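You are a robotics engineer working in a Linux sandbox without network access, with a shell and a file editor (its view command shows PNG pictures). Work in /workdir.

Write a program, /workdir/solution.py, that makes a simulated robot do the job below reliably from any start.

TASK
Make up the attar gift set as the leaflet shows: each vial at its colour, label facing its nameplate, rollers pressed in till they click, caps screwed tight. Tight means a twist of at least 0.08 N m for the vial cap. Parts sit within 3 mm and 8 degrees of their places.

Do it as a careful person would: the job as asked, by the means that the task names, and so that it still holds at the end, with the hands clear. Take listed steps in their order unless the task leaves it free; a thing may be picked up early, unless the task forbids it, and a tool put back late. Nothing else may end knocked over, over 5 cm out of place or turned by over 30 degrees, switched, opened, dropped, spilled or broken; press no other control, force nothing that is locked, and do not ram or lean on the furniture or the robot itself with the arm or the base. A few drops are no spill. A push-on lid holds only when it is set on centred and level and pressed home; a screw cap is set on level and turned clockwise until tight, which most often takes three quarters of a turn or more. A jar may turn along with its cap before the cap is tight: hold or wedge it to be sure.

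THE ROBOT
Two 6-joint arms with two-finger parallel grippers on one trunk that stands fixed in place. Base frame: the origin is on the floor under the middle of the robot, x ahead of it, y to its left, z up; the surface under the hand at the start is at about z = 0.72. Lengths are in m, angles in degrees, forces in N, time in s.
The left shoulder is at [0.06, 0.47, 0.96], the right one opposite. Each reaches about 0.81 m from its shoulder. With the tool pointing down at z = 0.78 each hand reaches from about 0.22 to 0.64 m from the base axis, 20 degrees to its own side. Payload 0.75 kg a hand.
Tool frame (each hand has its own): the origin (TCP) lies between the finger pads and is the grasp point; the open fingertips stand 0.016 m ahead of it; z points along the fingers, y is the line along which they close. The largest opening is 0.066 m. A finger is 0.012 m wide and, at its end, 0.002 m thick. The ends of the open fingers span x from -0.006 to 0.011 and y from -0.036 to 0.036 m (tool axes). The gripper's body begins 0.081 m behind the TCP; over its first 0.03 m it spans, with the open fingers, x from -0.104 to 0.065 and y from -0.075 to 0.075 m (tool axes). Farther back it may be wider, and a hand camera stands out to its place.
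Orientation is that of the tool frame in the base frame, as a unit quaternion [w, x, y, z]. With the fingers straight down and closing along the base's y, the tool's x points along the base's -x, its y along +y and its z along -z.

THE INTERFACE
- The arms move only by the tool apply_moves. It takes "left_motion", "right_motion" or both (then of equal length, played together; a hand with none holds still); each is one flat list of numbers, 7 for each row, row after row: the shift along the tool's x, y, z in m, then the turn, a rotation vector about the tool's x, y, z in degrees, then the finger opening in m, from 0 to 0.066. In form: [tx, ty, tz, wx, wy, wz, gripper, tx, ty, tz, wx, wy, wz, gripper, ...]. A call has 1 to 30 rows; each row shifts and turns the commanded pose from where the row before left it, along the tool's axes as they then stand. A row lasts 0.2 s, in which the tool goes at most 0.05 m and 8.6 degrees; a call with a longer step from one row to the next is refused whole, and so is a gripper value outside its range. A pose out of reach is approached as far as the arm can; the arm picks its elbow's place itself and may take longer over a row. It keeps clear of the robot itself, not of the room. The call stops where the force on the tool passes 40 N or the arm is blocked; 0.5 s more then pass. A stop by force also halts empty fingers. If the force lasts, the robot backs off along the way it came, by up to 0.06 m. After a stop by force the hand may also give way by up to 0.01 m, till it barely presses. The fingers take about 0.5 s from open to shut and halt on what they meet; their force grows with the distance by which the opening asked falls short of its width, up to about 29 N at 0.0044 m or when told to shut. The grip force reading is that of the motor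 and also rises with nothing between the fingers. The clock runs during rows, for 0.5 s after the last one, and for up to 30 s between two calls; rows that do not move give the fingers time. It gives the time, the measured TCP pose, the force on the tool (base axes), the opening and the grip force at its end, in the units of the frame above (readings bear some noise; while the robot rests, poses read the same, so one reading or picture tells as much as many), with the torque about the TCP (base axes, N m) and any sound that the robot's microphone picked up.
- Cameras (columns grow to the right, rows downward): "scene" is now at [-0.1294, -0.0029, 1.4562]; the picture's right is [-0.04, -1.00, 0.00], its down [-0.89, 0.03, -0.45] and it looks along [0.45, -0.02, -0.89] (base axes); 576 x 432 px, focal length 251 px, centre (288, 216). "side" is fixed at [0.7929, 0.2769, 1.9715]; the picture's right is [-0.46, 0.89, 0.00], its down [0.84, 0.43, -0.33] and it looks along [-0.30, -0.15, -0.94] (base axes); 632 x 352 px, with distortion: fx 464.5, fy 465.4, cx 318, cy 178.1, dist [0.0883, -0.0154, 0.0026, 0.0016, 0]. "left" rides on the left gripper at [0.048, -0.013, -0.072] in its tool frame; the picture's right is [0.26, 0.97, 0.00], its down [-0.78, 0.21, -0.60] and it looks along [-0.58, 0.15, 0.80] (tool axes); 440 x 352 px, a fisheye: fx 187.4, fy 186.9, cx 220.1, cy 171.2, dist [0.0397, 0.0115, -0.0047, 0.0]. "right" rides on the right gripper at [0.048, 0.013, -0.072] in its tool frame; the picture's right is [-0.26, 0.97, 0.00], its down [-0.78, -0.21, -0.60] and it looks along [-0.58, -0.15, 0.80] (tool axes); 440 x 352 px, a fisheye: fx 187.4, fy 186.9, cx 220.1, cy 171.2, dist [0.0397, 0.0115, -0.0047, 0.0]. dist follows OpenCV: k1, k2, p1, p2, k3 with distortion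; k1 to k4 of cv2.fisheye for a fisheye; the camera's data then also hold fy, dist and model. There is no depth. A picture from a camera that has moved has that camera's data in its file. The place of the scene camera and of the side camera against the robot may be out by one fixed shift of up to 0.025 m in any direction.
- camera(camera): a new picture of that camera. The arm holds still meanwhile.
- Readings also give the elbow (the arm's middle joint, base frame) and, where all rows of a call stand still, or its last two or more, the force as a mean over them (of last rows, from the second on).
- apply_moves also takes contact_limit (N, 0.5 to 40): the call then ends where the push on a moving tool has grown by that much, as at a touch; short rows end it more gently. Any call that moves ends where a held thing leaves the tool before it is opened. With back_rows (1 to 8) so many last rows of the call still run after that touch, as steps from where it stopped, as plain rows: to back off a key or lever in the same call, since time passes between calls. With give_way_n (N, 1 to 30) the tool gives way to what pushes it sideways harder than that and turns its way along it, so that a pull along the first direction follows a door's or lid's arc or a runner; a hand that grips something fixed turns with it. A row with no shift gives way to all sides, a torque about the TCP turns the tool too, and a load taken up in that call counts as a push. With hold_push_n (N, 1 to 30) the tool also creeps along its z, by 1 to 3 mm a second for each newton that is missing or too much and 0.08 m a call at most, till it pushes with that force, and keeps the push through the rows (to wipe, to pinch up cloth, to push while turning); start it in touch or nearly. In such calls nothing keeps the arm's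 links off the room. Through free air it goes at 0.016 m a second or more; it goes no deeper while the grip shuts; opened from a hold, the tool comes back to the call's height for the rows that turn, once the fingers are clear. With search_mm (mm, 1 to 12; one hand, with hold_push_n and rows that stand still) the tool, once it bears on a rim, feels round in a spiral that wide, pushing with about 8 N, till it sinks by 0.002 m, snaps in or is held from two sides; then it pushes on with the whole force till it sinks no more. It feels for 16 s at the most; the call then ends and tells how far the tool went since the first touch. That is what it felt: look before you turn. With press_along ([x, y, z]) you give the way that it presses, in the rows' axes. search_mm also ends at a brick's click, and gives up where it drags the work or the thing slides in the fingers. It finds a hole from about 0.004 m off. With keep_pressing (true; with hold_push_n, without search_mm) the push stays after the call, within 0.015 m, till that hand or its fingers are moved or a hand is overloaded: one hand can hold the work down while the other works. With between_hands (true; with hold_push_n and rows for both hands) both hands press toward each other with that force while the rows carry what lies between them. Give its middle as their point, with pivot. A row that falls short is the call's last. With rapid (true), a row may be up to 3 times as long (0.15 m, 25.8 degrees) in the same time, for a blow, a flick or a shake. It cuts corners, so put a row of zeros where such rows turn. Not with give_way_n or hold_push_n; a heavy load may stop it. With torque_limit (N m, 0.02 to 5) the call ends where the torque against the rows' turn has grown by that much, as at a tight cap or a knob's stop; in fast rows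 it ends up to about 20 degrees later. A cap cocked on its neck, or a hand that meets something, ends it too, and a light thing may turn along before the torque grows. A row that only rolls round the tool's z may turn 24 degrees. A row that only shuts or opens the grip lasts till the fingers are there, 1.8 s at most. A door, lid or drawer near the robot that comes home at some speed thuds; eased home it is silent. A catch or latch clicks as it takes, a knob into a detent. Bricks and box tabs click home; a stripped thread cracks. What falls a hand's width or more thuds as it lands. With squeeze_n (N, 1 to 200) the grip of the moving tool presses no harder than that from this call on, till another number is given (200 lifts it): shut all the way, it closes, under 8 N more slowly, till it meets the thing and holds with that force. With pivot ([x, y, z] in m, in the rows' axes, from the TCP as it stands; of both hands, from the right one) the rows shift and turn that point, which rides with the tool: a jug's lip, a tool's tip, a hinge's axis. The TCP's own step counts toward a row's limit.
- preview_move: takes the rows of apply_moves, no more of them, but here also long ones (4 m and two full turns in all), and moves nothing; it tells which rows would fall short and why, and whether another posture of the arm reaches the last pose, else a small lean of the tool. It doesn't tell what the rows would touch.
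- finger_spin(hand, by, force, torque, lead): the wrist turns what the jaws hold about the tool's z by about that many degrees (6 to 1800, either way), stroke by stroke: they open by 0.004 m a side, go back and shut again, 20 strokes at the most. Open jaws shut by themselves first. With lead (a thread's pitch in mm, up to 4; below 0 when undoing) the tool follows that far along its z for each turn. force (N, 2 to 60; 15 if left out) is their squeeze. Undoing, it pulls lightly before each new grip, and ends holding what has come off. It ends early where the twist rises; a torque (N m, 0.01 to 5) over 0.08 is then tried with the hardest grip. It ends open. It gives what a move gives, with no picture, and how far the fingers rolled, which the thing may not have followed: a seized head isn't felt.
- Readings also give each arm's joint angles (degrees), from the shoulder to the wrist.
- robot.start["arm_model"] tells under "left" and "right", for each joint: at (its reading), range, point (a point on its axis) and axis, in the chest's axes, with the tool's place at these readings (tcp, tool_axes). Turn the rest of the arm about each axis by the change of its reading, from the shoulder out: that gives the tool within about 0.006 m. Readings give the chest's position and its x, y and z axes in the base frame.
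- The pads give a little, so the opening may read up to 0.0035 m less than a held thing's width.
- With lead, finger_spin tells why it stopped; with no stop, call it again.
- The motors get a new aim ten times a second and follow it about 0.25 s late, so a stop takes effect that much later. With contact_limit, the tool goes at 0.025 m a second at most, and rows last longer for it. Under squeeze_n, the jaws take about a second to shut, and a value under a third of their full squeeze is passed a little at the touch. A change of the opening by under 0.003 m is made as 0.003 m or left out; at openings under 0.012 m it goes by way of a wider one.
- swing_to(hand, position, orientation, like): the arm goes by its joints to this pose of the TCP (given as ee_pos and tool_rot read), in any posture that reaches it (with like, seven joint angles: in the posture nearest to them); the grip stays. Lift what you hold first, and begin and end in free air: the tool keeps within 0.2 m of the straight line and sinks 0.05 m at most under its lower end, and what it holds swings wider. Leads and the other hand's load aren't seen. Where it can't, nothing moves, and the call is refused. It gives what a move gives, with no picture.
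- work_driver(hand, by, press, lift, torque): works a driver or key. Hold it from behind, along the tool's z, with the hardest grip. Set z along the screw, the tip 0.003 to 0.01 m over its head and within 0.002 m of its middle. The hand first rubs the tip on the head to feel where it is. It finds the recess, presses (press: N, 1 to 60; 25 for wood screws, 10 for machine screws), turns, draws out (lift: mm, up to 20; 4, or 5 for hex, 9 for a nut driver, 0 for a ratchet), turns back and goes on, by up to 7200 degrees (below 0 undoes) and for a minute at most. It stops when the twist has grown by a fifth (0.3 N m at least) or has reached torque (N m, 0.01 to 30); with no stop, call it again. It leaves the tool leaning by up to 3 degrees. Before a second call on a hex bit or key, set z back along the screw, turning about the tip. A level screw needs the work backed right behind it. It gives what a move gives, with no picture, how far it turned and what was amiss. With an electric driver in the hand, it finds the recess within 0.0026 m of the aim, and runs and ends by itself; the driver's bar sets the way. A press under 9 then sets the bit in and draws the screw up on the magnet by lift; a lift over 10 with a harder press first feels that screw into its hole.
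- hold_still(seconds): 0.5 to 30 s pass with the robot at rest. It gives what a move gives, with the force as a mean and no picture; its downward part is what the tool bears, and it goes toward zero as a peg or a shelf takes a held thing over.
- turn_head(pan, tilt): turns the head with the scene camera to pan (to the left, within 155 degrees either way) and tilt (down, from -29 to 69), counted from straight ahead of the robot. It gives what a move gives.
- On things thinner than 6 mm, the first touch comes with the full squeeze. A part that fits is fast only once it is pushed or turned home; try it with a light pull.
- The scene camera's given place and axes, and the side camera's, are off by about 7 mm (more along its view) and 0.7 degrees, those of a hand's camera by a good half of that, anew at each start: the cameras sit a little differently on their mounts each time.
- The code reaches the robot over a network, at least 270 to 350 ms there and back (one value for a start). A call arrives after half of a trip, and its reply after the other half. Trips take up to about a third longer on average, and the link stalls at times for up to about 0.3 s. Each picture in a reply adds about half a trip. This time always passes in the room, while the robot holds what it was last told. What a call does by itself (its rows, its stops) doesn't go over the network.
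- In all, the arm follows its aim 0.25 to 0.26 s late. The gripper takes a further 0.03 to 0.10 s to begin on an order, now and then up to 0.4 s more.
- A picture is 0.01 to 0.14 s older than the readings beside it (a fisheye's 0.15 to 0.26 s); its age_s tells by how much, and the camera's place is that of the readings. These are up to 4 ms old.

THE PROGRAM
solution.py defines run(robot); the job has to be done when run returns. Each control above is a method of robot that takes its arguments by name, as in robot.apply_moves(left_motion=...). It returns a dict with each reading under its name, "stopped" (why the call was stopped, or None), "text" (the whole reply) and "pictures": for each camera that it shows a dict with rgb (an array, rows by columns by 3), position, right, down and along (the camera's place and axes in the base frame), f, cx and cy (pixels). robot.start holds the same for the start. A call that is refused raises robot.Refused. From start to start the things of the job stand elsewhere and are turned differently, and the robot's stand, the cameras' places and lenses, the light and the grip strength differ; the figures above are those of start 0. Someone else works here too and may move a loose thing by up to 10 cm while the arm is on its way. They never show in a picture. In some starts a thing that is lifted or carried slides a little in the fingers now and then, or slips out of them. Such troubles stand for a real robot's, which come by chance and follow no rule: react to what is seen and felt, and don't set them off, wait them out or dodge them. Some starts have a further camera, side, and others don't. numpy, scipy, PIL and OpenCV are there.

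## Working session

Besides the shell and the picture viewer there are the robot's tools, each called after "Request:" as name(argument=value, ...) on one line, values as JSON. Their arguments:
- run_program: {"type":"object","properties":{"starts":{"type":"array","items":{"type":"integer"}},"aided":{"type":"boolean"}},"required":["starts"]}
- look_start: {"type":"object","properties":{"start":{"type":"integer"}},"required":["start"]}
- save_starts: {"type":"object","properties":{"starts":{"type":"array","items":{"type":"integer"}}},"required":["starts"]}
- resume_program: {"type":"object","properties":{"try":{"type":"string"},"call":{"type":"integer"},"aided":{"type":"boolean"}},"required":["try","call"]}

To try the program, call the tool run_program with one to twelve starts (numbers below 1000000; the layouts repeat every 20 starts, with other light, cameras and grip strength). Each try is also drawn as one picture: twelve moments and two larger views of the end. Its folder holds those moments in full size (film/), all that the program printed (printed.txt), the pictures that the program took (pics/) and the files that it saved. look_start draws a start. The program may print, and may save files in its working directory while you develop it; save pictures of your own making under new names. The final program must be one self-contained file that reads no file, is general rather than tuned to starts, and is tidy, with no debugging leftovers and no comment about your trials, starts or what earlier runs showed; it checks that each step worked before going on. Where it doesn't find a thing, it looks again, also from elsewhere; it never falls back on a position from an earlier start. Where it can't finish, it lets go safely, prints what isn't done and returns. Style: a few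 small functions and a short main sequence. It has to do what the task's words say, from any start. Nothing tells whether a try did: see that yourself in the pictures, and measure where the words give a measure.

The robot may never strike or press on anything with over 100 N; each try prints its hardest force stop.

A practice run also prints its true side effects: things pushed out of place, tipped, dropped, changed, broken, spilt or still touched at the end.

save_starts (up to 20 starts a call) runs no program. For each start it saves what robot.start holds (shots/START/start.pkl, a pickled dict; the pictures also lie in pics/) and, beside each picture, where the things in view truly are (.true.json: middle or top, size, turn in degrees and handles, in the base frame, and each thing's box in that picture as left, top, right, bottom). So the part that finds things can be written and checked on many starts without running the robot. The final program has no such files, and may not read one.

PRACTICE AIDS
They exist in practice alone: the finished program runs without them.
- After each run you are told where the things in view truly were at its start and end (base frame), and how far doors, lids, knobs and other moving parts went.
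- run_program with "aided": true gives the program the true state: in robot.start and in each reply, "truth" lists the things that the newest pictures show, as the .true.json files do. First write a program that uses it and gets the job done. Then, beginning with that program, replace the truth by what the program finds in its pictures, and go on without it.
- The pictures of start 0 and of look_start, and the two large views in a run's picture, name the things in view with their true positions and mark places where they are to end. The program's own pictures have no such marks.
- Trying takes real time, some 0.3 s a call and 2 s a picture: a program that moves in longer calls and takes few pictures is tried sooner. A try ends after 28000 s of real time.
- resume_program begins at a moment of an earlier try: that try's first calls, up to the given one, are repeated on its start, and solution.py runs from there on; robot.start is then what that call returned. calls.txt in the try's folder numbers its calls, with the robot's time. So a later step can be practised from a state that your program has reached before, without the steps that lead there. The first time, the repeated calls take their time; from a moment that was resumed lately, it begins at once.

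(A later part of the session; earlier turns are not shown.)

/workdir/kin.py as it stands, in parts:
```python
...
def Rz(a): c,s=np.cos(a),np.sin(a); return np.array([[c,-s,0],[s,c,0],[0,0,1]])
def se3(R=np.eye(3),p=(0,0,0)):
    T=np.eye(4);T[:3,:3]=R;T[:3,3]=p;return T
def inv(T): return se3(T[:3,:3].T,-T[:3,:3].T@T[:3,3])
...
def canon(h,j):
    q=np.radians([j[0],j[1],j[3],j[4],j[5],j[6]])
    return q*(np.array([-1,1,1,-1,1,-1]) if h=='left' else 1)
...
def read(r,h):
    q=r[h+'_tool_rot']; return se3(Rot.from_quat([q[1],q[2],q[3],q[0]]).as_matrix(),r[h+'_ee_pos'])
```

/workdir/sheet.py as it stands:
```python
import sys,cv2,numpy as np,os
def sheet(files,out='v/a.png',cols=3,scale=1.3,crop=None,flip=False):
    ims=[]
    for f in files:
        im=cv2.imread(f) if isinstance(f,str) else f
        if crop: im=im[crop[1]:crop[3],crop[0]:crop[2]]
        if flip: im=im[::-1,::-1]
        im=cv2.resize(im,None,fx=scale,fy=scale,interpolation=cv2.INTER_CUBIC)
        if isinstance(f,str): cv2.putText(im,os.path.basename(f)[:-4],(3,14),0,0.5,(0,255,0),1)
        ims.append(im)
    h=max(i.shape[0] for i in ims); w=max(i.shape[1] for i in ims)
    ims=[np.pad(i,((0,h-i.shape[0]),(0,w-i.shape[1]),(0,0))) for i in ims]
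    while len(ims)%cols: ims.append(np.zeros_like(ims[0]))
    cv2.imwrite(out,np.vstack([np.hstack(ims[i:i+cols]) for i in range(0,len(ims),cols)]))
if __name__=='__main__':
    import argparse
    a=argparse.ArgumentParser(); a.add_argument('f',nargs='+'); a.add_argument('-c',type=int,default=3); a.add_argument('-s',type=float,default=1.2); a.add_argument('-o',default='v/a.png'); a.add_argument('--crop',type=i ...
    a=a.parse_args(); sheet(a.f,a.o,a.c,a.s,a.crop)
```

```bash
cd /workdir; grep -v "^right" runs/004_start7/printed.txt | cut -c1-200 | sed -n '1,34p'; grep -c "\['" runs/004_start*/printed.txt; grep -h "\['" runs/004_start*/printed.txt | cut -c1-400 | head -5; ls runs/004_start7/pics/*png | wc -l
```

```text
left park t 3.1 dq [ 51.28 -19.15  34.5   -0.06 -16.33  51.05] lag [-0.48 -0.75  0.15  0.82 -0.1  -0.32] [5.7, 0.1, 1.6] 0.066 
left view0 az19 tilt17 True [-57.02  38.55  68.47   7.5   57.23 154.95] t 14.6 dq [-57.02  44.77 -40.27   7.5  -20.25 154.95] lag [ 0.03  0.2  -0.18  0.13 -0.55  0.17] [-4.5, 6.8, 0.5] 0.066 
left view1 az16 tilt22 False [-58.23  27.31  97.03  12.98  35.32 -29.32] t 21.1 dq [  -1.21  -11.24   28.56    5.49  -21.91 -184.26] lag [-0.13 -1.19  0.51 -0.35 -0.43  0.04] [5.1, -7.7, -2.5] 0.066 
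left view2 az-16 tilt11 False [-51.09  32.07  81.25  -4.27  56.25  20.85] t 24.0 dq [  7.14   4.75 -15.77 -17.26  20.93  50.16] lag [ 0.1   0.59 -0.72 -0.13  0.43  0.  ] [-4.8, 6.9, -0.5] 0.066 
left view3 az61 tilt21 False [-67.79  45.31  68.48  23.05  62.22 -84.36] t 27.9 dq [ -16.7    13.25  -12.77   27.32    5.97 -105.21] lag [-0.09  0.39 -0.32 -0.11  0.06 -0.29] [-2.7, 5.9, 1.4] 0.066 
left j0 t 29.7 dq [2. 0. 0. 0. 0. 0.] lag [-0.07  0.31 -0.23 -0.03  0.04 -0.21] [-4.0, 9.3, 1.3] 0.066 
left j0 t 30.9 dq [-2.  0.  0.  0.  0.  0.] lag [-0.17  0.18  0.03 -0.11 -0.07 -0.18] [-2.5, 8.1, 0.9] 0.066 
left j0 t 32.7 dq [-2.  0.  0.  0.  0.  0.] lag [-0.2   0.05  0.27 -0.07 -0.24 -0.04] [0.8, -0.1, 1.1] 0.066 
left j0 t 33.9 dq [2. 0. 0. 0. 0. 0.] lag [-0.11  0.18  0.02 -0.11 -0.11 -0.01] [-1.5, 2.6, 0.9] 0.066 
left j1 t 35.7 dq [0. 2. 0. 0. 0. 0.] lag [-0.14  0.25  0.29 -0.09 -0.29 -0.02] [-1.9, 4.4, 1.6] 0.066 
left j1 t 37.0 dq [ 0. -2.  0.  0.  0.  0.] lag [-0.15 -1.74  0.31 -0.11 -0.43 -0.05] [-0.1, -0.6, -3.6] 0.066 
left j1 t 38.3 dq [ 0. -2.  0.  0.  0.  0.] lag [-0.14 -1.64  0.19 -0.15 -0.32 -0.01] [1.1, -2.6, -2.6] 0.066 
left j1 t 39.5 dq [0. 2. 0. 0. 0. 0.] lag [-0.12  0.24  0.53 -0.21 -0.42  0.09] [-0.4, 2.2, 2.1] 0.066 
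left j2 t 40.8 dq [0. 0. 2. 0. 0. 0.] lag [-0.14  0.07  1.   -0.18 -0.43  0.01] [-1.6, 2.0, 1.8] 0.066 
left j2 t 42.0 dq [ 0.  0. -2.  0.  0.  0.] lag [-0.13  0.08 -0.03 -0.22 -0.44  0.1 ] [-3.5, 7.6, 1.2] 0.066 
left j2 t 43.3 dq [ 0.  0. -2.  0.  0.  0.] lag [-0.1  -0.03  0.35 -0.33 -0.56 -0.02] [-4.2, 9.0, 0.6] 0.066 
left j2 t 44.6 dq [0. 0. 2. 0. 0. 0.] lag [-0.14 -0.23  0.98 -0.11 -0.51  0.02] [1.4, -3.3, 1.7] 0.066 
left j3 t 45.8 dq [0. 0. 0. 4. 0. 0.] lag [-0.13 -0.16  0.77  0.1  -0.47  0.02] [0.0, 1.2, 0.5] 0.066 
left j3 t 47.3 dq [ 0.  0.  0. -4.  0.  0.] lag [-0.14 -0.2   0.83 -0.17 -0.61 -0.07] [0.4, -1.3, 1.7] 0.066 
left j3 t 49.0 dq [ 0.  0.  0. -4.  0.  0.] lag [-0.11 -0.11  0.6  -0.45 -0.41  0.1 ] [-2.2, 4.2, 1.3] 0.066 
left j3 t 50.3 dq [0. 0. 0. 4. 0. 0.] lag [-0.1  -0.17  0.65  0.07 -0.42 -0.07] [0.8, -1.8, 0.4] 0.066 
left j4 t 52.1 dq [0. 0. 0. 0. 4. 0.] lag [-0.14 -0.19  0.63 -0.02  0.24 -0.1 ] [1.2, -2.8, 0.8] 0.066 
left j4 t 53.3 dq [ 0.  0.  0.  0. -4.  0.] lag [-0.14 -0.12  0.44 -0.13 -0.46 -0.  ] [-0.8, 2.2, 1.6] 0.066 
left j4 t 55.1 dq [ 0.  0.  0.  0. -4.  0.] lag [-0.14 -0.13  0.46 -0.25 -0.56  0.09] [0.2, 0.1, 1.5] 0.066 
left j4 t 56.4 dq [0. 0. 0. 0. 4. 0.] lag [-0.11 -0.22  0.6  -0.27  0.06  0.17] [1.1, -1.9, 0.5] 0.066 
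left j5 t 58.1 dq [0. 0. 0. 0. 0. 4.] lag [-0.13 -0.13  0.43 -0.28 -0.19  0.4 ] [-0.4, 1.5, 1.6] 0.066 
left j5 t 59.4 dq [ 0.  0.  0.  0.  0. -4.] lag [-0.14 -0.18  0.53 -0.22 -0.27 -0.39] [-0.3, 1.7, 1.4] 0.066 
left j5 t 61.2 dq [ 0.  0.  0.  0.  0. -4.] lag [-0.12 -0.16  0.47 -0.3  -0.21 -0.12] [0.4, 0.1, 1.5] 0.066 
left j5 t 62.4 dq [0. 0. 0. 0. 0. 4.] lag [-0.1  -0.19  0.53 -0.34 -0.3   0.51] [-0.4, 3.0, 1.5] 0.066 
left view4 az55 tilt15 False [-64.02  42.07  71.15  15.7   60.99 -71.27] t 64.6 dq [ 3.77 -3.25  2.67 -7.35 -1.23 13.09] lag [-0.11 -1.82  1.13 -0.25 -0.58  0.29] [4.6, -10.0, -1.3] 0.066 
left view5 az53 tilt8 True [-56.19  54.76  43.27   6.36  77.6  124.31] t 71.4 dq [  7.83  12.69 -27.88  -9.33  16.61 195.58] lag [ 0.12  0.23 -0.15 -0.28  0.22  0.31] [-8.0, 9.2, -0.3] 0.066 
left view6 az-63 tilt23 True [ -47.     45.02   60.65  -23.58   67.81 -102.19] t 81.0 dq [   9.19   -9.74   17.39  -29.94   -9.79 -226.5 ] lag [ 0.15 -2.08  1.38 -0.27 -0.73  0.27] [6.9, -7.7, -2.7] 0
left view7 az-42 tilt47 True [-37.89  33.5   95.75 -65.88  43.45 -73.79] t 83.8 dq [  9.12 -11.51  35.1  -42.31 -24.36  28.4 ] lag [ 0.02 -1.7   1.03 -0.26 -0.38  0.44] [7.1, -5.2, -4.6] 0.066 
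left view8 az64 tilt27 True [-63.66  43.77  63.95  28.77  66.5   96.7 ] t 94.1 dq [-25.78  10.27 -31.81  94.66  23.05 170.49] lag [-0.12 -0.03  0.23  0.03 -0.2   0.27] [-3.2, 7.6, 0.0] 0.066 
runs/004_start0/printed.txt:0
runs/004_start7/printed.txt:0
runs/004_start9/printed.txt:0
48
```

```bash
cd /workdir; python3 - <<'E'
import pickle,numpy as np
from sheet import sheet
L=pickle.load(open('runs/004_start7/log.pkl','rb'))
ims=[l[5]['pictures'][l[1]]['rgb'][:,:,::-1] for l in L if l[0]=='cam' and l[2]=='']
sheet(ims[:12],cols=4,scale=0.9)
E
```

```text
(no output)
```

View /workdir/v/a.png

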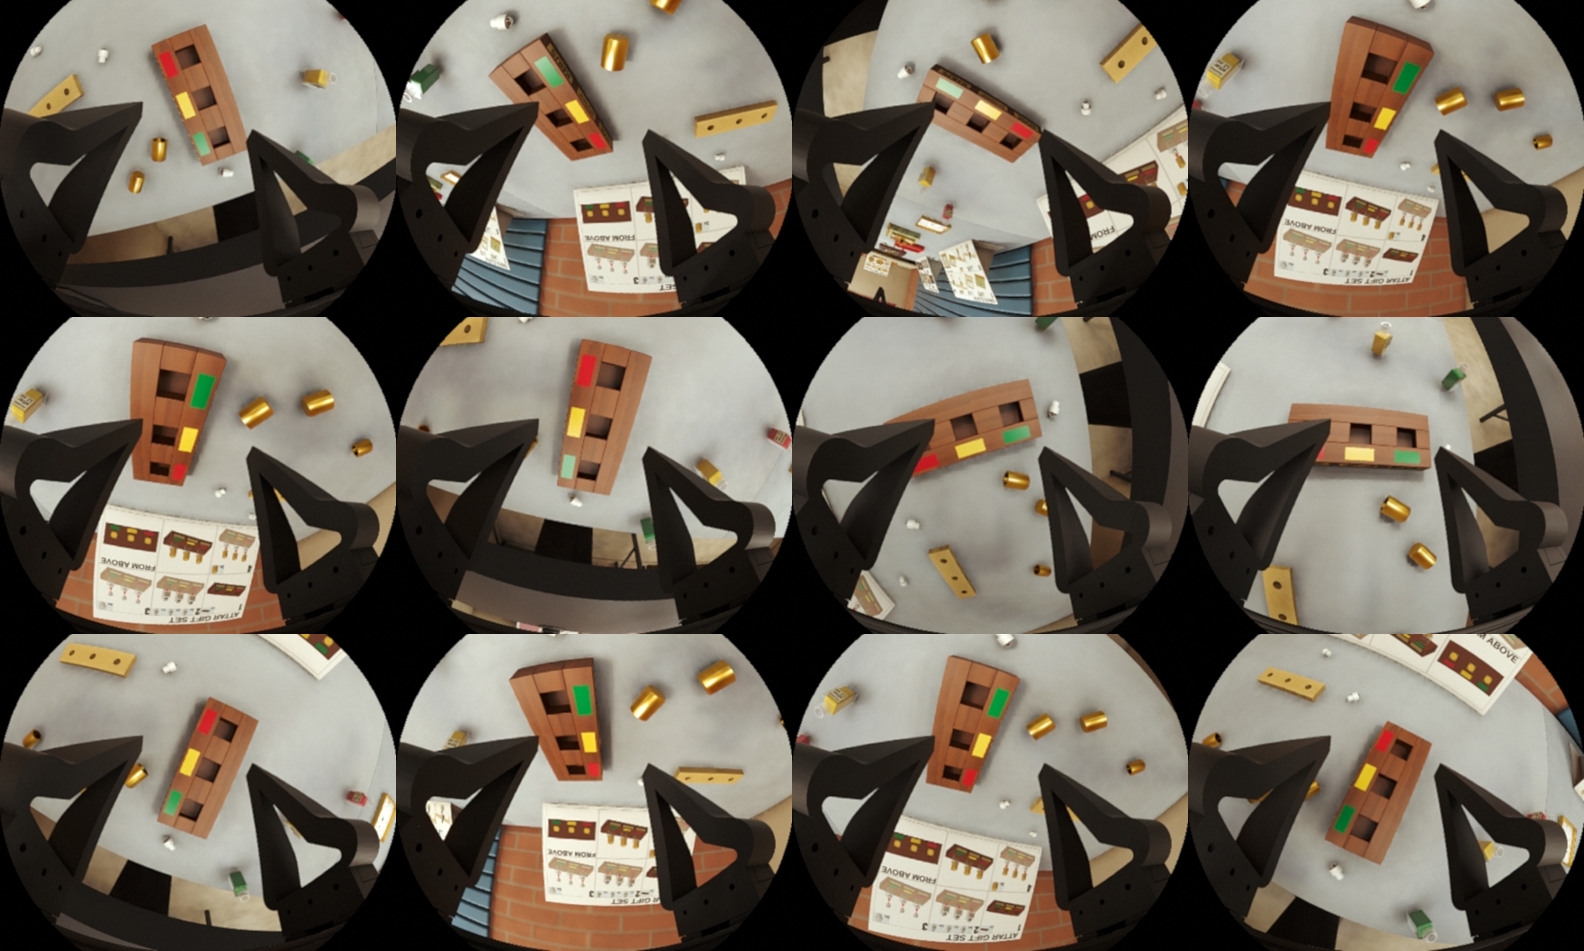

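```bash
cd /workdir; cat > cam.py <<'E'
import cv2
from kin import *
class Pic:
    def __init__(s,p):
        s.rgb=p['rgb'];s.f=np.array([p['f'],p.get('fy',p['f'])]);s.c=np.array([p['cx'],p['cy']]);s.k=np.array(p['dist'])
        U,_,V=np.linalg.svd(np.column_stack([p['right'],p['down'],p['along']]))
        s.T=se3(U@V,p['position'])
    def px(s,P):
        r=np.hypot(P[...,0],P[...,1]);t=np.arctan2(r,P[...,2]);t2=t*t
        td=t*(1+t2*(s.k[0]+t2*(s.k[1]+t2*(s.k[2]+t2*s.k[3]))))
        return P[...,:2]*(td/np.maximum(r,1e-9))[...,None]*s.f+s.c
    def ray(s,uv):
        m=(np.asarray(uv,float)-s.c)/s.f;td=np.hypot(m[...,0],m[...,1]);t=td.copy()
        for _ in range(6):
            t2=t*t;t=td/(1+t2*(s.k[0]+t2*(s.k[1]+t2*(s.k[2]+t2*s.k[3]))))
        return np.concatenate([m*(np.sin(t)/np.maximum(td,1e-9))[...,None],np.cos(t)[...,None]],-1)
def app(T,P): return np.asarray(P)@T[:3,:3].T+T[:3,3]
def rectify(pic,Tco,xs,ys,z=0,img=None):
    X,Y=np.meshgrid(xs,ys);uv=pic.px(app(Tco,np.stack([X,Y,0*X+z],-1))).astype(np.float32)
    return cv2.remap(pic.rgb if img is None else img,uv[...,0],uv[...,1],cv2.INTER_CUBIC)
E
python3 - <<'E'
import pickle,numpy as np
from sheet import sheet
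from cam import *
L=pickle.load(open('runs/004_start7/log.pkl','rb'))
S=se3(Rz(np.radians(180)),[0.403,-0.008,0.744])
ims=[]
for l in L:
    if l[0]=='cam' and l[2]=='':
        p=Pic(l[5]['pictures'][l[1]])
        im=rectify(p,inv(p.T)@S,np.arange(-0.12,0.12,0.0006),np.arange(0.07,-0.07,-0.0006))[:,:,::-1].copy()
        cv2.rectangle(im,(int(0.032/0.0006),int(0.034/0.0006)),(int(0.208/0.0006),int(0.106/0.0006)),(255,0,0),1)
        ims.append(im)
        print(l[1],np.round(inv(read(l[4],l[1]))@p.T,4)[:3].tolist()) if len(ims)%14==1 else 0
sheet(ims[:8]+ims[14:22],cols=4,scale=1)
E
```

```text
left [[0.2569, -0.7754, -0.5769, 0.0487], [0.9664, 0.2068, 0.1524, -0.0129], [0.0011, -0.5967, 0.8025, -0.0717]]
right [[-0.254, -0.777, -0.576, 0.0483], [0.9672, -0.2049, -0.1501, 0.0134], [-0.0014, -0.5952, 0.8036, -0.0714]]
```

View /workdir/v/a.png

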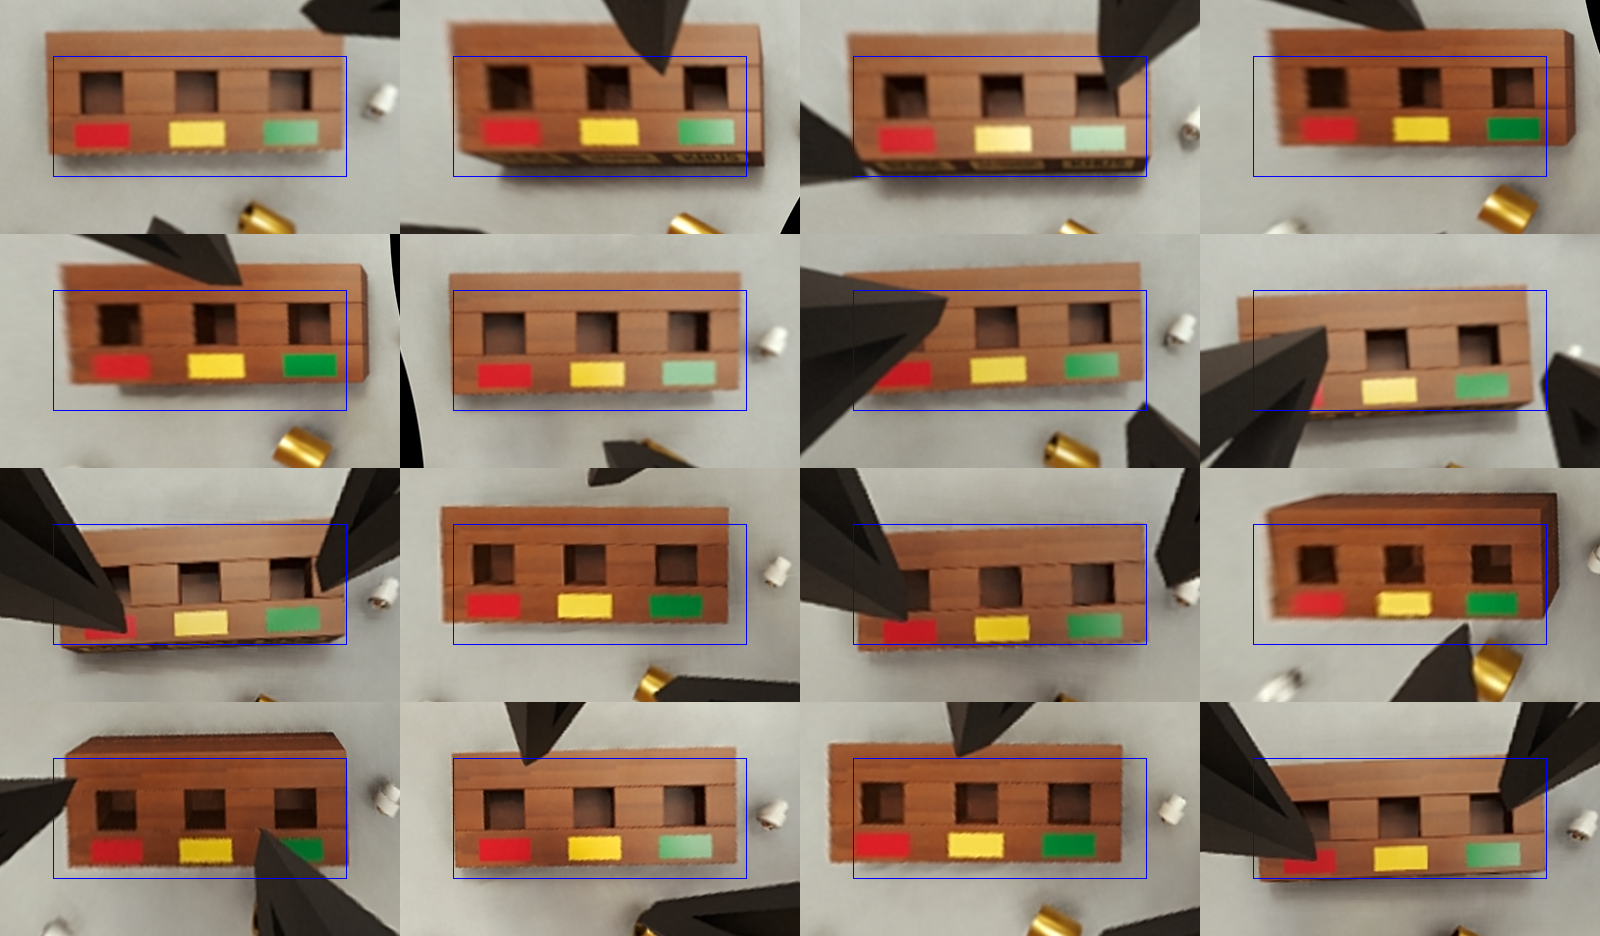

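```bash
cd /workdir; cat > fitstand.py <<'E'
import pickle,numpy as np,sys
from cam import *
from scipy.optimize import least_squares
from scipy import ndimage as ndi
G0=dict(hx=0.088,yb=0.035,yf=0.035,pitch=0.056,ph=0.0125,px=0.016,py0=-0.017,py1=-0.031,pz=0.0005)
def segs(G):
    S=[]
    def rect(x0,x1,y0,y1,z,kind):
        c=[(x0,y0),(x1,y0),(x1,y1),(x0,y1)]
        for i in range(4): S.append((np.array([*c[i],z]),np.array([*c[(i+1)%4],z]),kind))
    rect(-G['hx'],G['hx'],-G['yf'],G['yb'],0,0)
    for i in(-1,0,1):
        x=i*G['pitch'];rect(x-G['ph'],x+G['ph'],-G['ph'],G['ph'],0,1);rect(x-G['px'],x+G['px'],G['py1'],G['py0'],G['pz'],2)
    return S
N=[max(3,int(np.linalg.norm(a-b)/0.003)) for a,b,k in segs(G0)]
def model(G):
    P=[];D=[];K=[]
    for (a,b,k),n in zip(segs(G),N):
        L=np.linalg.norm(b-a);u=np.linspace(0.002/L,1-0.002/L,n)
        P.append(a+u[:,None]*(b-a));D.append(np.tile((b-a)/L,(n,1)));K+=[k]*n
    return np.vstack(P),np.vstack(D),np.array(K)
def dT(x): return se3(Rot.from_rotvec(x[:3]).as_matrix(),x[3:6])
def search(pic,img,dark,T,P,D,R):
    uv=pic.px(app(T,P));t=pic.px(app(T,P+D*1e-4))-uv;t/=np.linalg.norm(t,axis=1)[:,None];n=np.stack([t[:,1],-t[:,0]],1)
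    s=np.arange(-R-1,R+1.01,0.25)
    g=(uv[:,None]+s[None,:,None]*n[:,None]).astype(np.float32)
    pr=sum(cv2.remap(img,*(g+np.float32(k)*t[:,None].astype(np.float32)).transpose(2,0,1),cv2.INTER_CUBIC) for k in(-1,0,1))/3
    dk=cv2.remap(dark,g[...,0],g[...,1],cv2.INTER_NEAREST,borderValue=1)
    gr=np.linalg.norm(pr[:,4:]-pr[:,:-4],axis=2);ss=s[2:-2]
    sc=gr*np.exp(-0.5*(ss/R)**2)*(dk[:,2:-2]==0)
    i=np.clip(sc.argmax(1),1,len(ss)-2);r=np.arange(len(i))
    a,b,c=gr[r,i-1],gr[r,i],gr[r,i+1]
    ok=(b>=a)&(b>=c)&(b>10)&(dk[:,len(s)//2]==0)&(dk[r,i+2]==0)
    off=ss[i]+0.25*0.5*(a-c)/np.minimum(a-2*b+c,-1e-6)
    return uv+off[:,None]*n,n,ok
def darkmask(pic):
    im=cv2.GaussianBlur(pic.rgb,(0,0),1).astype(float)
    d=((im.max(2)<75)&(im[...,0]-im[...,2]<0.45*im[...,0]+3)).astype(np.uint8)
    n,lab,st,_=cv2.connectedComponentsWithStats(d)
    d=(st[:,4]>1500)[lab]&(lab>0)
    return cv2.dilate(d.astype(np.uint8),np.ones((5,5)))
def coarse(pic,T):
    res=0.001;xs=np.arange(-0.13,0.13,res);ys=np.arange(-0.08,0.08,res)
    im=rectify(pic,T,xs,ys).astype(np.float32)
    wood=((im[...,0]>1.25*im[...,2]+8)|(im[...,1]>1.15*im[...,0])).astype(np.float32)
    dk=rectify(pic,T,xs,ys,img=darkmask(pic))>0
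    f=np.where(dk,0,wood*2-1).astype(np.float32)
    best=None
    for a in np.arange(-8,8.1,1):
        X,Y=np.meshgrid(np.arange(-0.1,0.1,res),np.arange(-0.05,0.05,res));c,s=np.cos(np.radians(a)),np.sin(np.radians(a))
        t=((abs(c*X+s*Y)<0.088)&(abs(-s*X+c*Y)<0.035)).astype(np.float32)*2-1
        m=cv2.matchTemplate(f,t,cv2.TM_CCORR);_,v,_,l=cv2.minMaxLoc(m)
        if best is None or v>best[0]: best=(v,a,l)
    v,a,l=best
    return T@se3(Rz(np.radians(a)),[xs[l[0]]+0.1,ys[l[1]]+0.05,0])
def fit(pic,T,G,Rs=(8,6,4,3,2,2)):
    img=pic.rgb.astype(np.float32);dark=darkmask(pic);P,D,K=model(G)
    for R in Rs:
        m,n,ok=search(pic,img,dark,T,P,D,R)
        f=lambda x:np.r_[((pic.px(app(T@dT(x),P[ok]))-m[ok])*n[ok]).sum(1),x[:3]*5]
        r=least_squares(f,np.zeros(6),loss='cauchy',f_scale=R/6,x_scale=[1,1,1,.1,.1,.1]);T=T@dT(r.x)
    return T,m,n,ok,r.fun[:-3]
if __name__=='__main__':
    out=[]
    for s in (0,7,9):
        L=pickle.load(open(f'runs/004_start{s}/log.pkl','rb'))
        t=[t for t in L[0][1]['truth'] if 'stand' in t['name']][0]
        S=se3(Rz(np.radians(t['yaw'])),[*t['centre'][:2],0.744])@se3(p=[0,0.001,0])
        for l in L:
            if l[0]=='cam':
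                p=Pic(l[5]['pictures'][l[1]]);T=coarse(p,inv(p.T)@S)
                T,m,n,ok,res=fit(p,T,G0)
                out.append(dict(s=s,h=l[1],tag=l[2],qc=l[3],r=l[4],pic=p,T=T,S=S,m=m,n=n,ok=ok,res=res))
        print(s,[(o['ok'].sum(),round(np.median(abs(o['res'])),2)) for o in out if o['s']==s and o['tag']==''].__repr__().replace('np.int64','').replace('np.float64',''))
    pickle.dump(out,open('fits.pkl','wb'))
E
time python3 fitstand.py
```

```text
0 [((249), (0.23)), ((236), (0.19)), ((257), (0.16)), ((222), (0.19)), ((223), (0.15)), ((189), (0.22)), ((267), (0.1)), ((234), (0.22)), ((175), (0.13)), ((225), (0.16)), ((207), (0.2)), ((224), (0.21)), ((247), (0.13)), ((219), (0.18)), ((150), (0.15)), ((137), (0.08)), ((212), (0.28)), ((244), (0.16)), ((216), (0.18)), ((182), (0.18)), ((227), (0.2)), ((221), (0.18)), ((232), (0.18)), ((234), (0.18)), ((114), (0.27)), ((212), (0.28)), ((218), (0.17)), ((214), (0.2))]
7 [((204), (0.2)), ((126), (0.18)), ((246), (0.16)), ((221), (0.18)), ((204), (0.16)), ((196), (0.2)), ((176), (0.18)), ((194), (0.15)), ((236), (0.18)), ((225), (0.15)), ((232), (0.12)), ((223), (0.15)), ((182), (0.16)), ((234), (0.18)), ((225), (0.22)), ((266), (0.23)), ((237), (0.22)), ((184), (0.21)), ((160), (0.1)), ((241), (0.21)), ((249), (0.19)), ((216), (0.21)), ((223), (0.22)), ((255), (0.2)), ((255), (0.21)), ((249), (0.2)), ((252), (0.15)), ((248), (0.18))]
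9 [((246), (0.22)), ((245), (0.19)), ((271), (0.17)), ((167), (0.25)), ((142), (0.31)), ((238), (0.23)), ((265), (0.22)), ((217), (0.14)), ((180), (0.26)), ((150), (0.16)), ((228), (0.15)), ((262), (0.24)), ((263), (0.23)), ((253), (0.24)), ((234), (0.18)), ((173), (0.16)), ((220), (0.11)), ((203), (0.24)), ((210), (0.16)), ((189), (0.18)), ((205), (0.18)), ((208), (0.17)), ((215), (0.18)), ((235), (0.15)), ((247), (0.21)), ((200), (0.17)), ((233), (0.21)), ((192), (0.18))]
real	0m10.902s
user	0m10.850s
sys	0m0.441s
```

```bash
cd /workdir; cat > geo.py <<'E'
from fitstand import *
np.set_printoptions(precision=2,suppress=True,linewidth=200)
out=pickle.load(open('fits.pkl','rb'))
keys=[k for k in G0 if k!='pitch']
for s in (0,7,9):
  for h in ('left','right'):
    O=[o for o in out if o['s']==s and o['h']==h and o['tag']=='']
    def f(x):
        G=dict(G0);G.update({k:G0[k]+x[i]*1e-3 for i,k in enumerate(keys)});P,D,K=model(G);rs=[]
        for j,o in enumerate(O):
            p=o['pic'];ok=o['ok'];uv=p.px(app(o['T']@dT(x[11+6*j:17+6*j]*1e-3),P[ok]))
            uv=(uv-p.c)*(1+x[8]*1e-3)+p.c+x[9:11]
            rs.append(((uv-o['m'][ok])*o['n'][ok]).sum(1))
        return np.concatenate(rs)
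    r=least_squares(f,np.zeros(11+6*len(O)),loss='soft_l1',f_scale=0.2,max_nfev=25)
    print(s,h,{k:round(G0[k]*1e3+float(r.x[i]),2) for i,k in enumerate(keys)},r.x[8:11],np.median(abs(r.fun)))
E
time python3 geo.py
```

```text
0 left {'hx': 88.0, 'yb': 35.69, 'yf': 35.67, 'ph': 12.69, 'px': 16.15, 'py0': -17.81, 'py1': -31.99, 'pz': 0.67} [-17.56  -0.33  -1.54] 0.10849692466856081
0 right {'hx': 87.86, 'yb': 35.66, 'yf': 35.98, 'ph': 12.7, 'px': 16.14, 'py0': -17.7, 'py1': -32.01, 'pz': 0.81} [-13.51   0.76   0.88] 0.10869133187251262
7 left {'hx': 87.98, 'yb': 35.64, 'yf': 35.59, 'ph': 12.66, 'px': 16.19, 'py0': -17.67, 'py1': -31.92, 'pz': 0.55} [-17.65   0.03  -1.3 ] 0.1254971764416014
7 right {'hx': 88.07, 'yb': 35.92, 'yf': 35.88, 'ph': 12.86, 'px': 16.17, 'py0': -17.83, 'py1': -32.1, 'pz': 0.24} [-36.11   1.34  -3.27] 0.1350160904943839
9 left {'hx': 87.76, 'yb': 35.67, 'yf': 35.74, 'ph': 12.84, 'px': 16.1, 'py0': -17.68, 'py1': -31.89, 'pz': 0.74} [22.51 -0.85  1.92] 0.14565306594223076
9 right {'hx': 88.17, 'yb': 35.63, 'yf': 35.78, 'ph': 12.71, 'px': 16.18, 'py0': -17.58, 'py1': -31.81, 'pz': 1.15} [-34.77   1.82  -1.99] 0.12721920765510433
real	0m10.529s
user	0m19.293s
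sys	0m0.092s
```

```bash
cd /workdir; sed -i 's/G0=dict(.*/G0=dict(hx=0.088,yb=0.0358,yf=0.0358,pitch=0.056,ph=0.0127,px=0.01615,py0=-0.0178,py1=-0.032,pz=0.0006)/; s/@se3(p=\[0,0.001,0\])//' fitstand.py; python3 fitstand.py >/dev/null; cat > err.py <<'E'
from fitstand import *
np.set_printoptions(precision=1,suppress=True,linewidth=200)
out=pickle.load(open('fits.pkl','rb'))
for s in (7,9):
  for h in ('left','right'):
    print(s,h)
    for o in out:
        if o['s']==s and o['h']==h and (s==7 and h=='left' or o['tag']==''):
            Tr=read(o['r'],h);X=inv(Tr)@o['pic'].T
            Tt=o['S']@inv(o['T'])@inv(X)
            q=canon(h,o['r'][h+'_joint angles'])
            E=inv(Tr)@Tt
            W=Rz(q[0]).T
            print(o['tag'].ljust(2),np.degrees(q),'tool',np.degrees(Rot.from_matrix(E[:3,:3]).as_rotvec()),E[:3,3]*1e3,'arm',W@Tr[:3,:3]@np.degrees(Rot.from_matrix(E[:3,:3]).as_rotvec()),W@(Tt[:3,3]-Tr[:3,3])*1e3)
E
python3 err.py
```

```text
7 left
   [-57.1  38.4  68.5   7.4  57.8 154.8] tool [ 1.5 -2.8  1.3] [-4.2 -6.9  0. ] arm [ 0.6  3.3 -0.8] [-6.3  4.9 -1.2]
   [-58.1  28.6  96.4  13.2  35.8 -29.2] tool [2.6 0.2 0.2] [-4.6 13.3  9.1] arm [-2.2 -0.6 -1.1] [ 2.6 15.2 -6.6]
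   [-51.2  31.6  81.8  -4.2  55.9  20.8] tool [0.8 2.4 1.2] [ 3.5  8.3 -0.8] arm [ 0.3  2.5 -1.3] [-0.7  9.   0.1]
   [-67.7  45.1  68.6  23.   62.3 -84. ] tool [-2.6  0.   1. ] [-12.2  12.    1.7] arm [ 0.8  2.7 -0. ] [-8.2 14.9  2.8]
j0 [-67.6  45.3  68.2  23.   62.5 -84. ] tool [-2.7 -0.   1. ] [-12.2  12.1   1.8] arm [0.8 2.8 0. ] [-8.3 14.9  2.8]
j0 [-67.6  45.3  68.2  23.   62.5 -84.1] tool [-2.7 -0.   1. ] [-12.3  12.    1.9] arm [0.8 2.8 0. ] [-8.3 14.9  2.7]
j3 [-67.7  45.6  67.6  23.3  62.7 -84.3] tool [-2.7 -0.   1. ] [-12.3  11.6   1.8] arm [0.8 2.8 0.1] [-7.9 14.8  2.8]
j3 [-67.7  45.6  67.7  22.9  62.7 -84.2] tool [-2.8 -0.   1. ] [-12.   11.9   1.8] arm [0.8 2.8 0.1] [-8.2 14.6  2.7]
j4 [-67.7  45.6  67.9  23.2  62.8 -84.3] tool [-2.6 -0.   1. ] [-11.9  11.7   1.9] arm [0.8 2.7 0. ] [-8.1 14.5  2.6]
j4 [-67.7  45.6  67.8  23.2  62.  -84.3] tool [-2.7 -0.   1. ] [-12.   11.7   1.7] arm [0.8 2.8 0. ] [-8.1 14.6  2.7]
j5 [-67.7  45.6  67.9  23.3  62.5 -83.9] tool [-2.7 -0.   1. ] [-12.   11.7   1.9] arm [0.8 2.8 0. ] [-7.9 14.6  2.6]
j5 [-67.7  45.6  67.9  23.3  62.5 -84.7] tool [-2.5 -0.   1. ] [-12.2  11.8   1.7] arm [0.8 2.6 0. ] [-8.2 14.7  2.8]
   [-63.9  44.   69.9  16.   61.6 -71.5] tool [-2.6  0.6  1. ] [-10.   12.5   1. ] arm [ 0.6  2.7 -0.3] [-7.  14.3  1.9]
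   [-56.3  54.7  43.2   6.7  77.5 124.1] tool [ 2.6 -1.9  1.2] [ 1.5 -6.1 -0.6] arm [ 0.   3.3 -0.8] [-4.1  4.7  0.8]
   [ -47.1   47.1   59.3  -23.4   68.5 -102.3] tool [-3.1  0.3  1.5] [-12.5   3.4  -3.3] arm [-1.1  2.  -2.5] [-7.6 10.9 -1.6]
   [-37.9  35.3  94.6 -65.7  43.9 -74.1] tool [-3.6  0.4  1.2] [-0.5  1.9 -2.5] arm [-1.3  1.1 -3.4] [-2.7  0.9  1.3]
   [-63.5  43.8  63.7  28.7  66.6  96.5] tool [ 3.  -0.2  1.3] [ 5.1 -5.   2.5] arm [0.8 3.2 0.2] [-3.1  6.8  0.2]
   [-67.2  32.8  91.6  31.3  42.3 -69.7] tool [-2.5  1.   1.1] [-8.9 15.9  2.5] arm [1.1 2.7 0.1] [-6.  17.2  2. ]
   [-62.3  43.3  63.4  10.3  69.5 -71.2] tool [-2.5  0.5  1. ] [-10.5  12.    0.5] arm [ 0.5  2.6 -0.6] [-7.3 14.1  1.4]
   [-72.6  48.6  65.9  52.1  70.7  72.7] tool [2.3 1.6 0.8] [ 5.6 -5.   5. ] arm [1.8 2.  1.3] [-4.5  7.8  0.8]
   [ -46.7   40.2   72.4  -25.2   48.6 -125.5] tool [-2.7 -1.1  1.4] [-10.4   0.8  -1.9] arm [-0.6  1.9 -2.5] [-8.2  6.  -3.3]
   [-39.1  51.5  59.9 -40.4  67.8 -83.2] tool [-3.6  0.1  1.1] [-6.6  3.3 -4.8] arm [-0.5  2.1 -3. ] [-4.5  7.5 -0.2]
7 right
   [ 53.7  55.3  43.    6.1  76.7 130.9] tool [-1.7 -0.6  1.9] [ 4.9 -1.2 -3.5] arm [-1.4 -0.7 -2.1] [2.1 4.  4.1]
   [ 69.9  30.8 101.3 -66.1  38.2 -76.1] tool [1.1 0.4 0.8] [ -3.1 -11.5  -8.5] arm [ 0.4 -1.3  0.2] [ 4.3 13.5  3.8]
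   [ 44.3  33.4  78.1  29.9  53.3 112. ] tool [-1.4 -0.6  1.6] [ 1.3 -1.9 -2.3] arm [-0.7 -0.  -2.1] [-1.5  1.1  2.7]
   [ 61.2  21.9 113.  -35.   22.4  56.4] tool [ 2.6 -3.5  0.7] [-10.8  16.3  22.3] arm [-3.3 -2.2 -1.9] [ 25.4   5.5 -14.3]
   [ 47.2  35.8  85.5  11.5  44.  -35. ] tool [ 5.6 12.9  0. ] [-31.6  10.1  -4.8] arm [-10.8   8.9  -1.7] [20.8 22.3 13.9]
   [  55.6   38.8   79.3  -11.9   39.7 -152.9] tool [-0.1  1.4  1.2] [ 1.8 -6.7 -6. ] arm [-0.1 -1.4 -1.1] [1.5 6.5 6.2]
   [ 67.7  26.  110.8 -89.4  27.  -65.6] tool [ 0.7 -0.   0.5] [ -4.2 -13.8  -6.9] arm [ 0.6 -0.5  0.2] [ 1.8 15.9  1.2]
   [ 49.5  48.1  58.3  14.3  65.  119.9] tool [-1.4 -0.9  1.7] [ 4.3 -0.9 -3.1] arm [-1.2 -0.2 -2.1] [1.2 3.2 4.1]
   [41.7 49.8 57.8 32.5 68.9 89.9] tool [-0.9 -1.6  2. ] [ 1.6 -0.6 -0.7] arm [-1.5  0.5 -2.2] [-0.4  1.1  1.4]
   [61.1 45.8 62.5 -7.8 69.6 70.2] tool [-0.7 -1.8  1.9] [ 3.3  4.  -6.2] arm [-1.3 -1.6 -1.7] [2.2 5.3 5.6]
   [  62.7   32.5   95.8  -45.8   28.8 -108.6] tool [0.4 0.8 0.6] [ -0.4 -11.6  -7.1] arm [ 0.1 -1.  -0.2] [ 3.  12.1  5.4]
   [ 67.   30.4  93.3 -51.3  44.7 -90.2] tool [0.7 0.8 0.7] [ -2.  -10.8  -8.8] arm [-0.1 -1.3 -0.1] [ 5.1 12.   5.2]
   [ 40.5  23.5 109.4  75.3  25.9  80.7] tool [-1.2 -1.3  1. ] [-0.9 -4.5 -3.5] arm [-0.8  1.1 -1.5] [-5.2  1.9  1.9]
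   [ 43.3  33.6  78.7  26.3  52.3 117.3] tool [-1.4 -1.2  1.5] [ 4.  -2.1 -2.3] arm [-1.3  0.4 -2. ] [0.1 3.2 3.9]
9 left
   [-49.   47.6  51.5   6.6  65.3 156.5] tool [ 0.4  0.5 -1.2] [ 1.2 -3.6 -3.9] arm [ 0.2 -0.5  1.2] [-1.3  3.4  4.1]
   [-50.3  35.1  84.8  11.1  40.6 -26.6] tool [-0.4 -0.1 -0.8] [ 3.8 -8.4 -3.8] arm [ 0.1 -0.1  0.9] [-1.8 -9.6  2.2]
   [-43.9  39.1  68.   -4.1  62.5  20.2] tool [-0.2  0.1 -0.9] [ 3.7 -7.8 -3.7] arm [0.1 0.1 0.9] [-6.6 -6.   2.9]
   [-59.3  54.1  51.4  21.4  69.7 -79.6] tool [ 0.1 -5.2 -1.5] [ -3.6 -10.    3.2] arm [ 4.8 -2.1  1.3] [10.9  1.4 -1.7]
   [-55.6  52.5  53.9  14.6  68.8 -68.3] tool [-1.8 14.9 -0.4] [-28.5  -9.7 -10.8] arm [-12.6   8.1   1.2] [20.1 17.7 17.4]
   [ -39.8   56.6   38.2  -22.1   78.1 -106.6] tool [-0.6 -0.4 -1. ] [ 4.9 -4.3 -1.8] arm [0.1 1.  0.7] [ 5.3 -2.1  3.5]
   [-31.3  40.4  84.7 -61.4  45.4 -81. ] tool [-0.3  0.1 -0.2] [ 5.7 -1.5 -0.9] arm [-0.2  0.2 -0.1] [ 3.1 -1.9  4.8]
   [-55.2  54.5  43.4  26.9  74.8 102.1] tool [ 0.6 -0.9 -1.1] [ 4.7 -4.3 -3.8] arm [-0.9  0.3  1.2] [-3.4  3.6  5.6]
   [-59.   39.4  79.6  28.2  47.  -64.9] tool [-4.  -1.3 -1.7] [-12.9 -14.    5.1] arm [2.9 1.2 3.3] [19.6  1.   1. ]
   [-54.2  54.9  41.3   9.6  80.1 -69. ] tool [-3.  14.6 -0.6] [-33.5 -12.9  -8.4] arm [-12.4   8.1   1.1] [23.9 24.3 14.1]
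   [-63.8  58.3  47.6  50.   75.3  81.3] tool [ 0.2 -0.1 -1.3] [ 4.3 -4.3 -6.1] arm [-0.2 -0.8  1. ] [-4.4 -1.2  7.3]
   [ -40.1   48.5   57.6  -22.4   54.6 -130.2] tool [ 0.1 -0.1 -0.8] [ 4.2 -2.8 -2.7] arm [-0.2  0.3  0.7] [3.7 0.7 4.3]
   [-32.8  61.6  40.1 -38.3  74.6 -90.7] tool [-0.6  0.1 -0.9] [ 4.1 -3.5 -1.3] arm [-0.3  1.   0.4] [ 3.9 -1.8  3.6]
   [-34.2  39.   86.  -58.8  38.8 -88.9] tool [-0.7  0.4 -0.7] [ 5.1 -2.3 -0.4] arm [-0.9  0.5 -0. ] [ 4.  -1.   3.8]
9 right
   [ 40.5  49.6  48.1  25.9  65.1 121. ] tool [ 0.6 -1.8 -1.9] [-1.5  0.4  3.5] arm [-1.7  0.8  1.9] [ 0.6  0.1 -3.8]
   [ 55.1  32.3  94.7 -25.5  29.3  45. ] tool [ 0.7 -0.2 -2.6] [ 1.  -1.6  2.8] arm [-1.8  0.6  1.9] [-0.3 -1.6 -2.9]
   [ 42.7  49.9  58.3   9.3  56.5 -31.1] tool [ 2.2 -0.4 -3.2] [2.8 3.1 7.2] arm [-2.5 -1.7  2.4] [-1.9  2.5 -7.7]
   [  50.6   55.1   47.6   -9.4   54.8 -157. ] tool [-1.6 -0.7 -2.3] [1.1 2.2 2.5] arm [-2.   1.5  1.5] [ 1.2 -2.7 -1.9]
   [ 60.5  35.5  92.9 -72.9  26.6 -85.3] tool [-0.7  0.2 -2.4] [5.2 1.6 3.1] arm [-2.   1.1  1. ] [ 3.9 -4.6  1.9]
   [  58.8   51.3   58.4  -35.7   53.4 -108.6] tool [-1.1  0.1 -2.1] [4.2 1.9 2.3] arm [-1.3  1.6  1.1] [ 1.3 -5.   0.6]
   [  53.2   42.5   83.5  -47.7   18.4 -119. ] tool [-0.5 -0.3 -2.4] [2.  2.3 3.5] arm [-1.8  0.9  1.4] [ 2.8 -3.5 -1.2]
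   [  56.5   42.5   74.7  -34.4   35.9 -123.3] tool [-0.7  0.2 -2.2] [1.7 3.1 3.3] arm [-1.7  0.9  1.4] [ 1.1 -4.4 -1.7]
   [  60.    42.4   69.   -43.3   51.2 -103.3] tool [-0.5  0.6 -1.9] [3.3 2.9 3.1] arm [-1.4  1.   1.1] [ 0.3 -5.4 -0.1]
   [ 37.6  33.8  90.9  58.4  27.6 100.8] tool [ 1.4 -0.7 -2.4] [-0.2 -2.1  4.5] arm [-1.   0.2  2.7] [ 1.4  3.5 -3.3]
   [ 39.5  51.2  45.7  22.1  66.  125.6] tool [ 0.4 -2.1 -1.9] [-0.5  1.2  3.1] arm [-1.9  1.   1.9] [ 1.6 -0.1 -3. ]
   [ 39.1  48.4  62.6  18.   59.1 -58.9] tool [ 0.1  2.6 -2.3] [-5.7  2.2  6.4] arm [-2.6  1.   2.2] [ 3.   7.3 -4.1]
   [ 37.3  57.2  42.9  29.   67.7 109.2] tool [ 0.9 -2.1 -1.9] [0.  0.4 3.2] arm [-1.9  0.8  2.1] [ 1.1  1.3 -2.8]
   [  60.4   54.3   53.8  -35.    58.1 -107.2] tool [-1.2  0.1 -2. ] [4.5 1.8 1.9] arm [-1.2  1.8  1. ] [ 1. -5.  1.]
```

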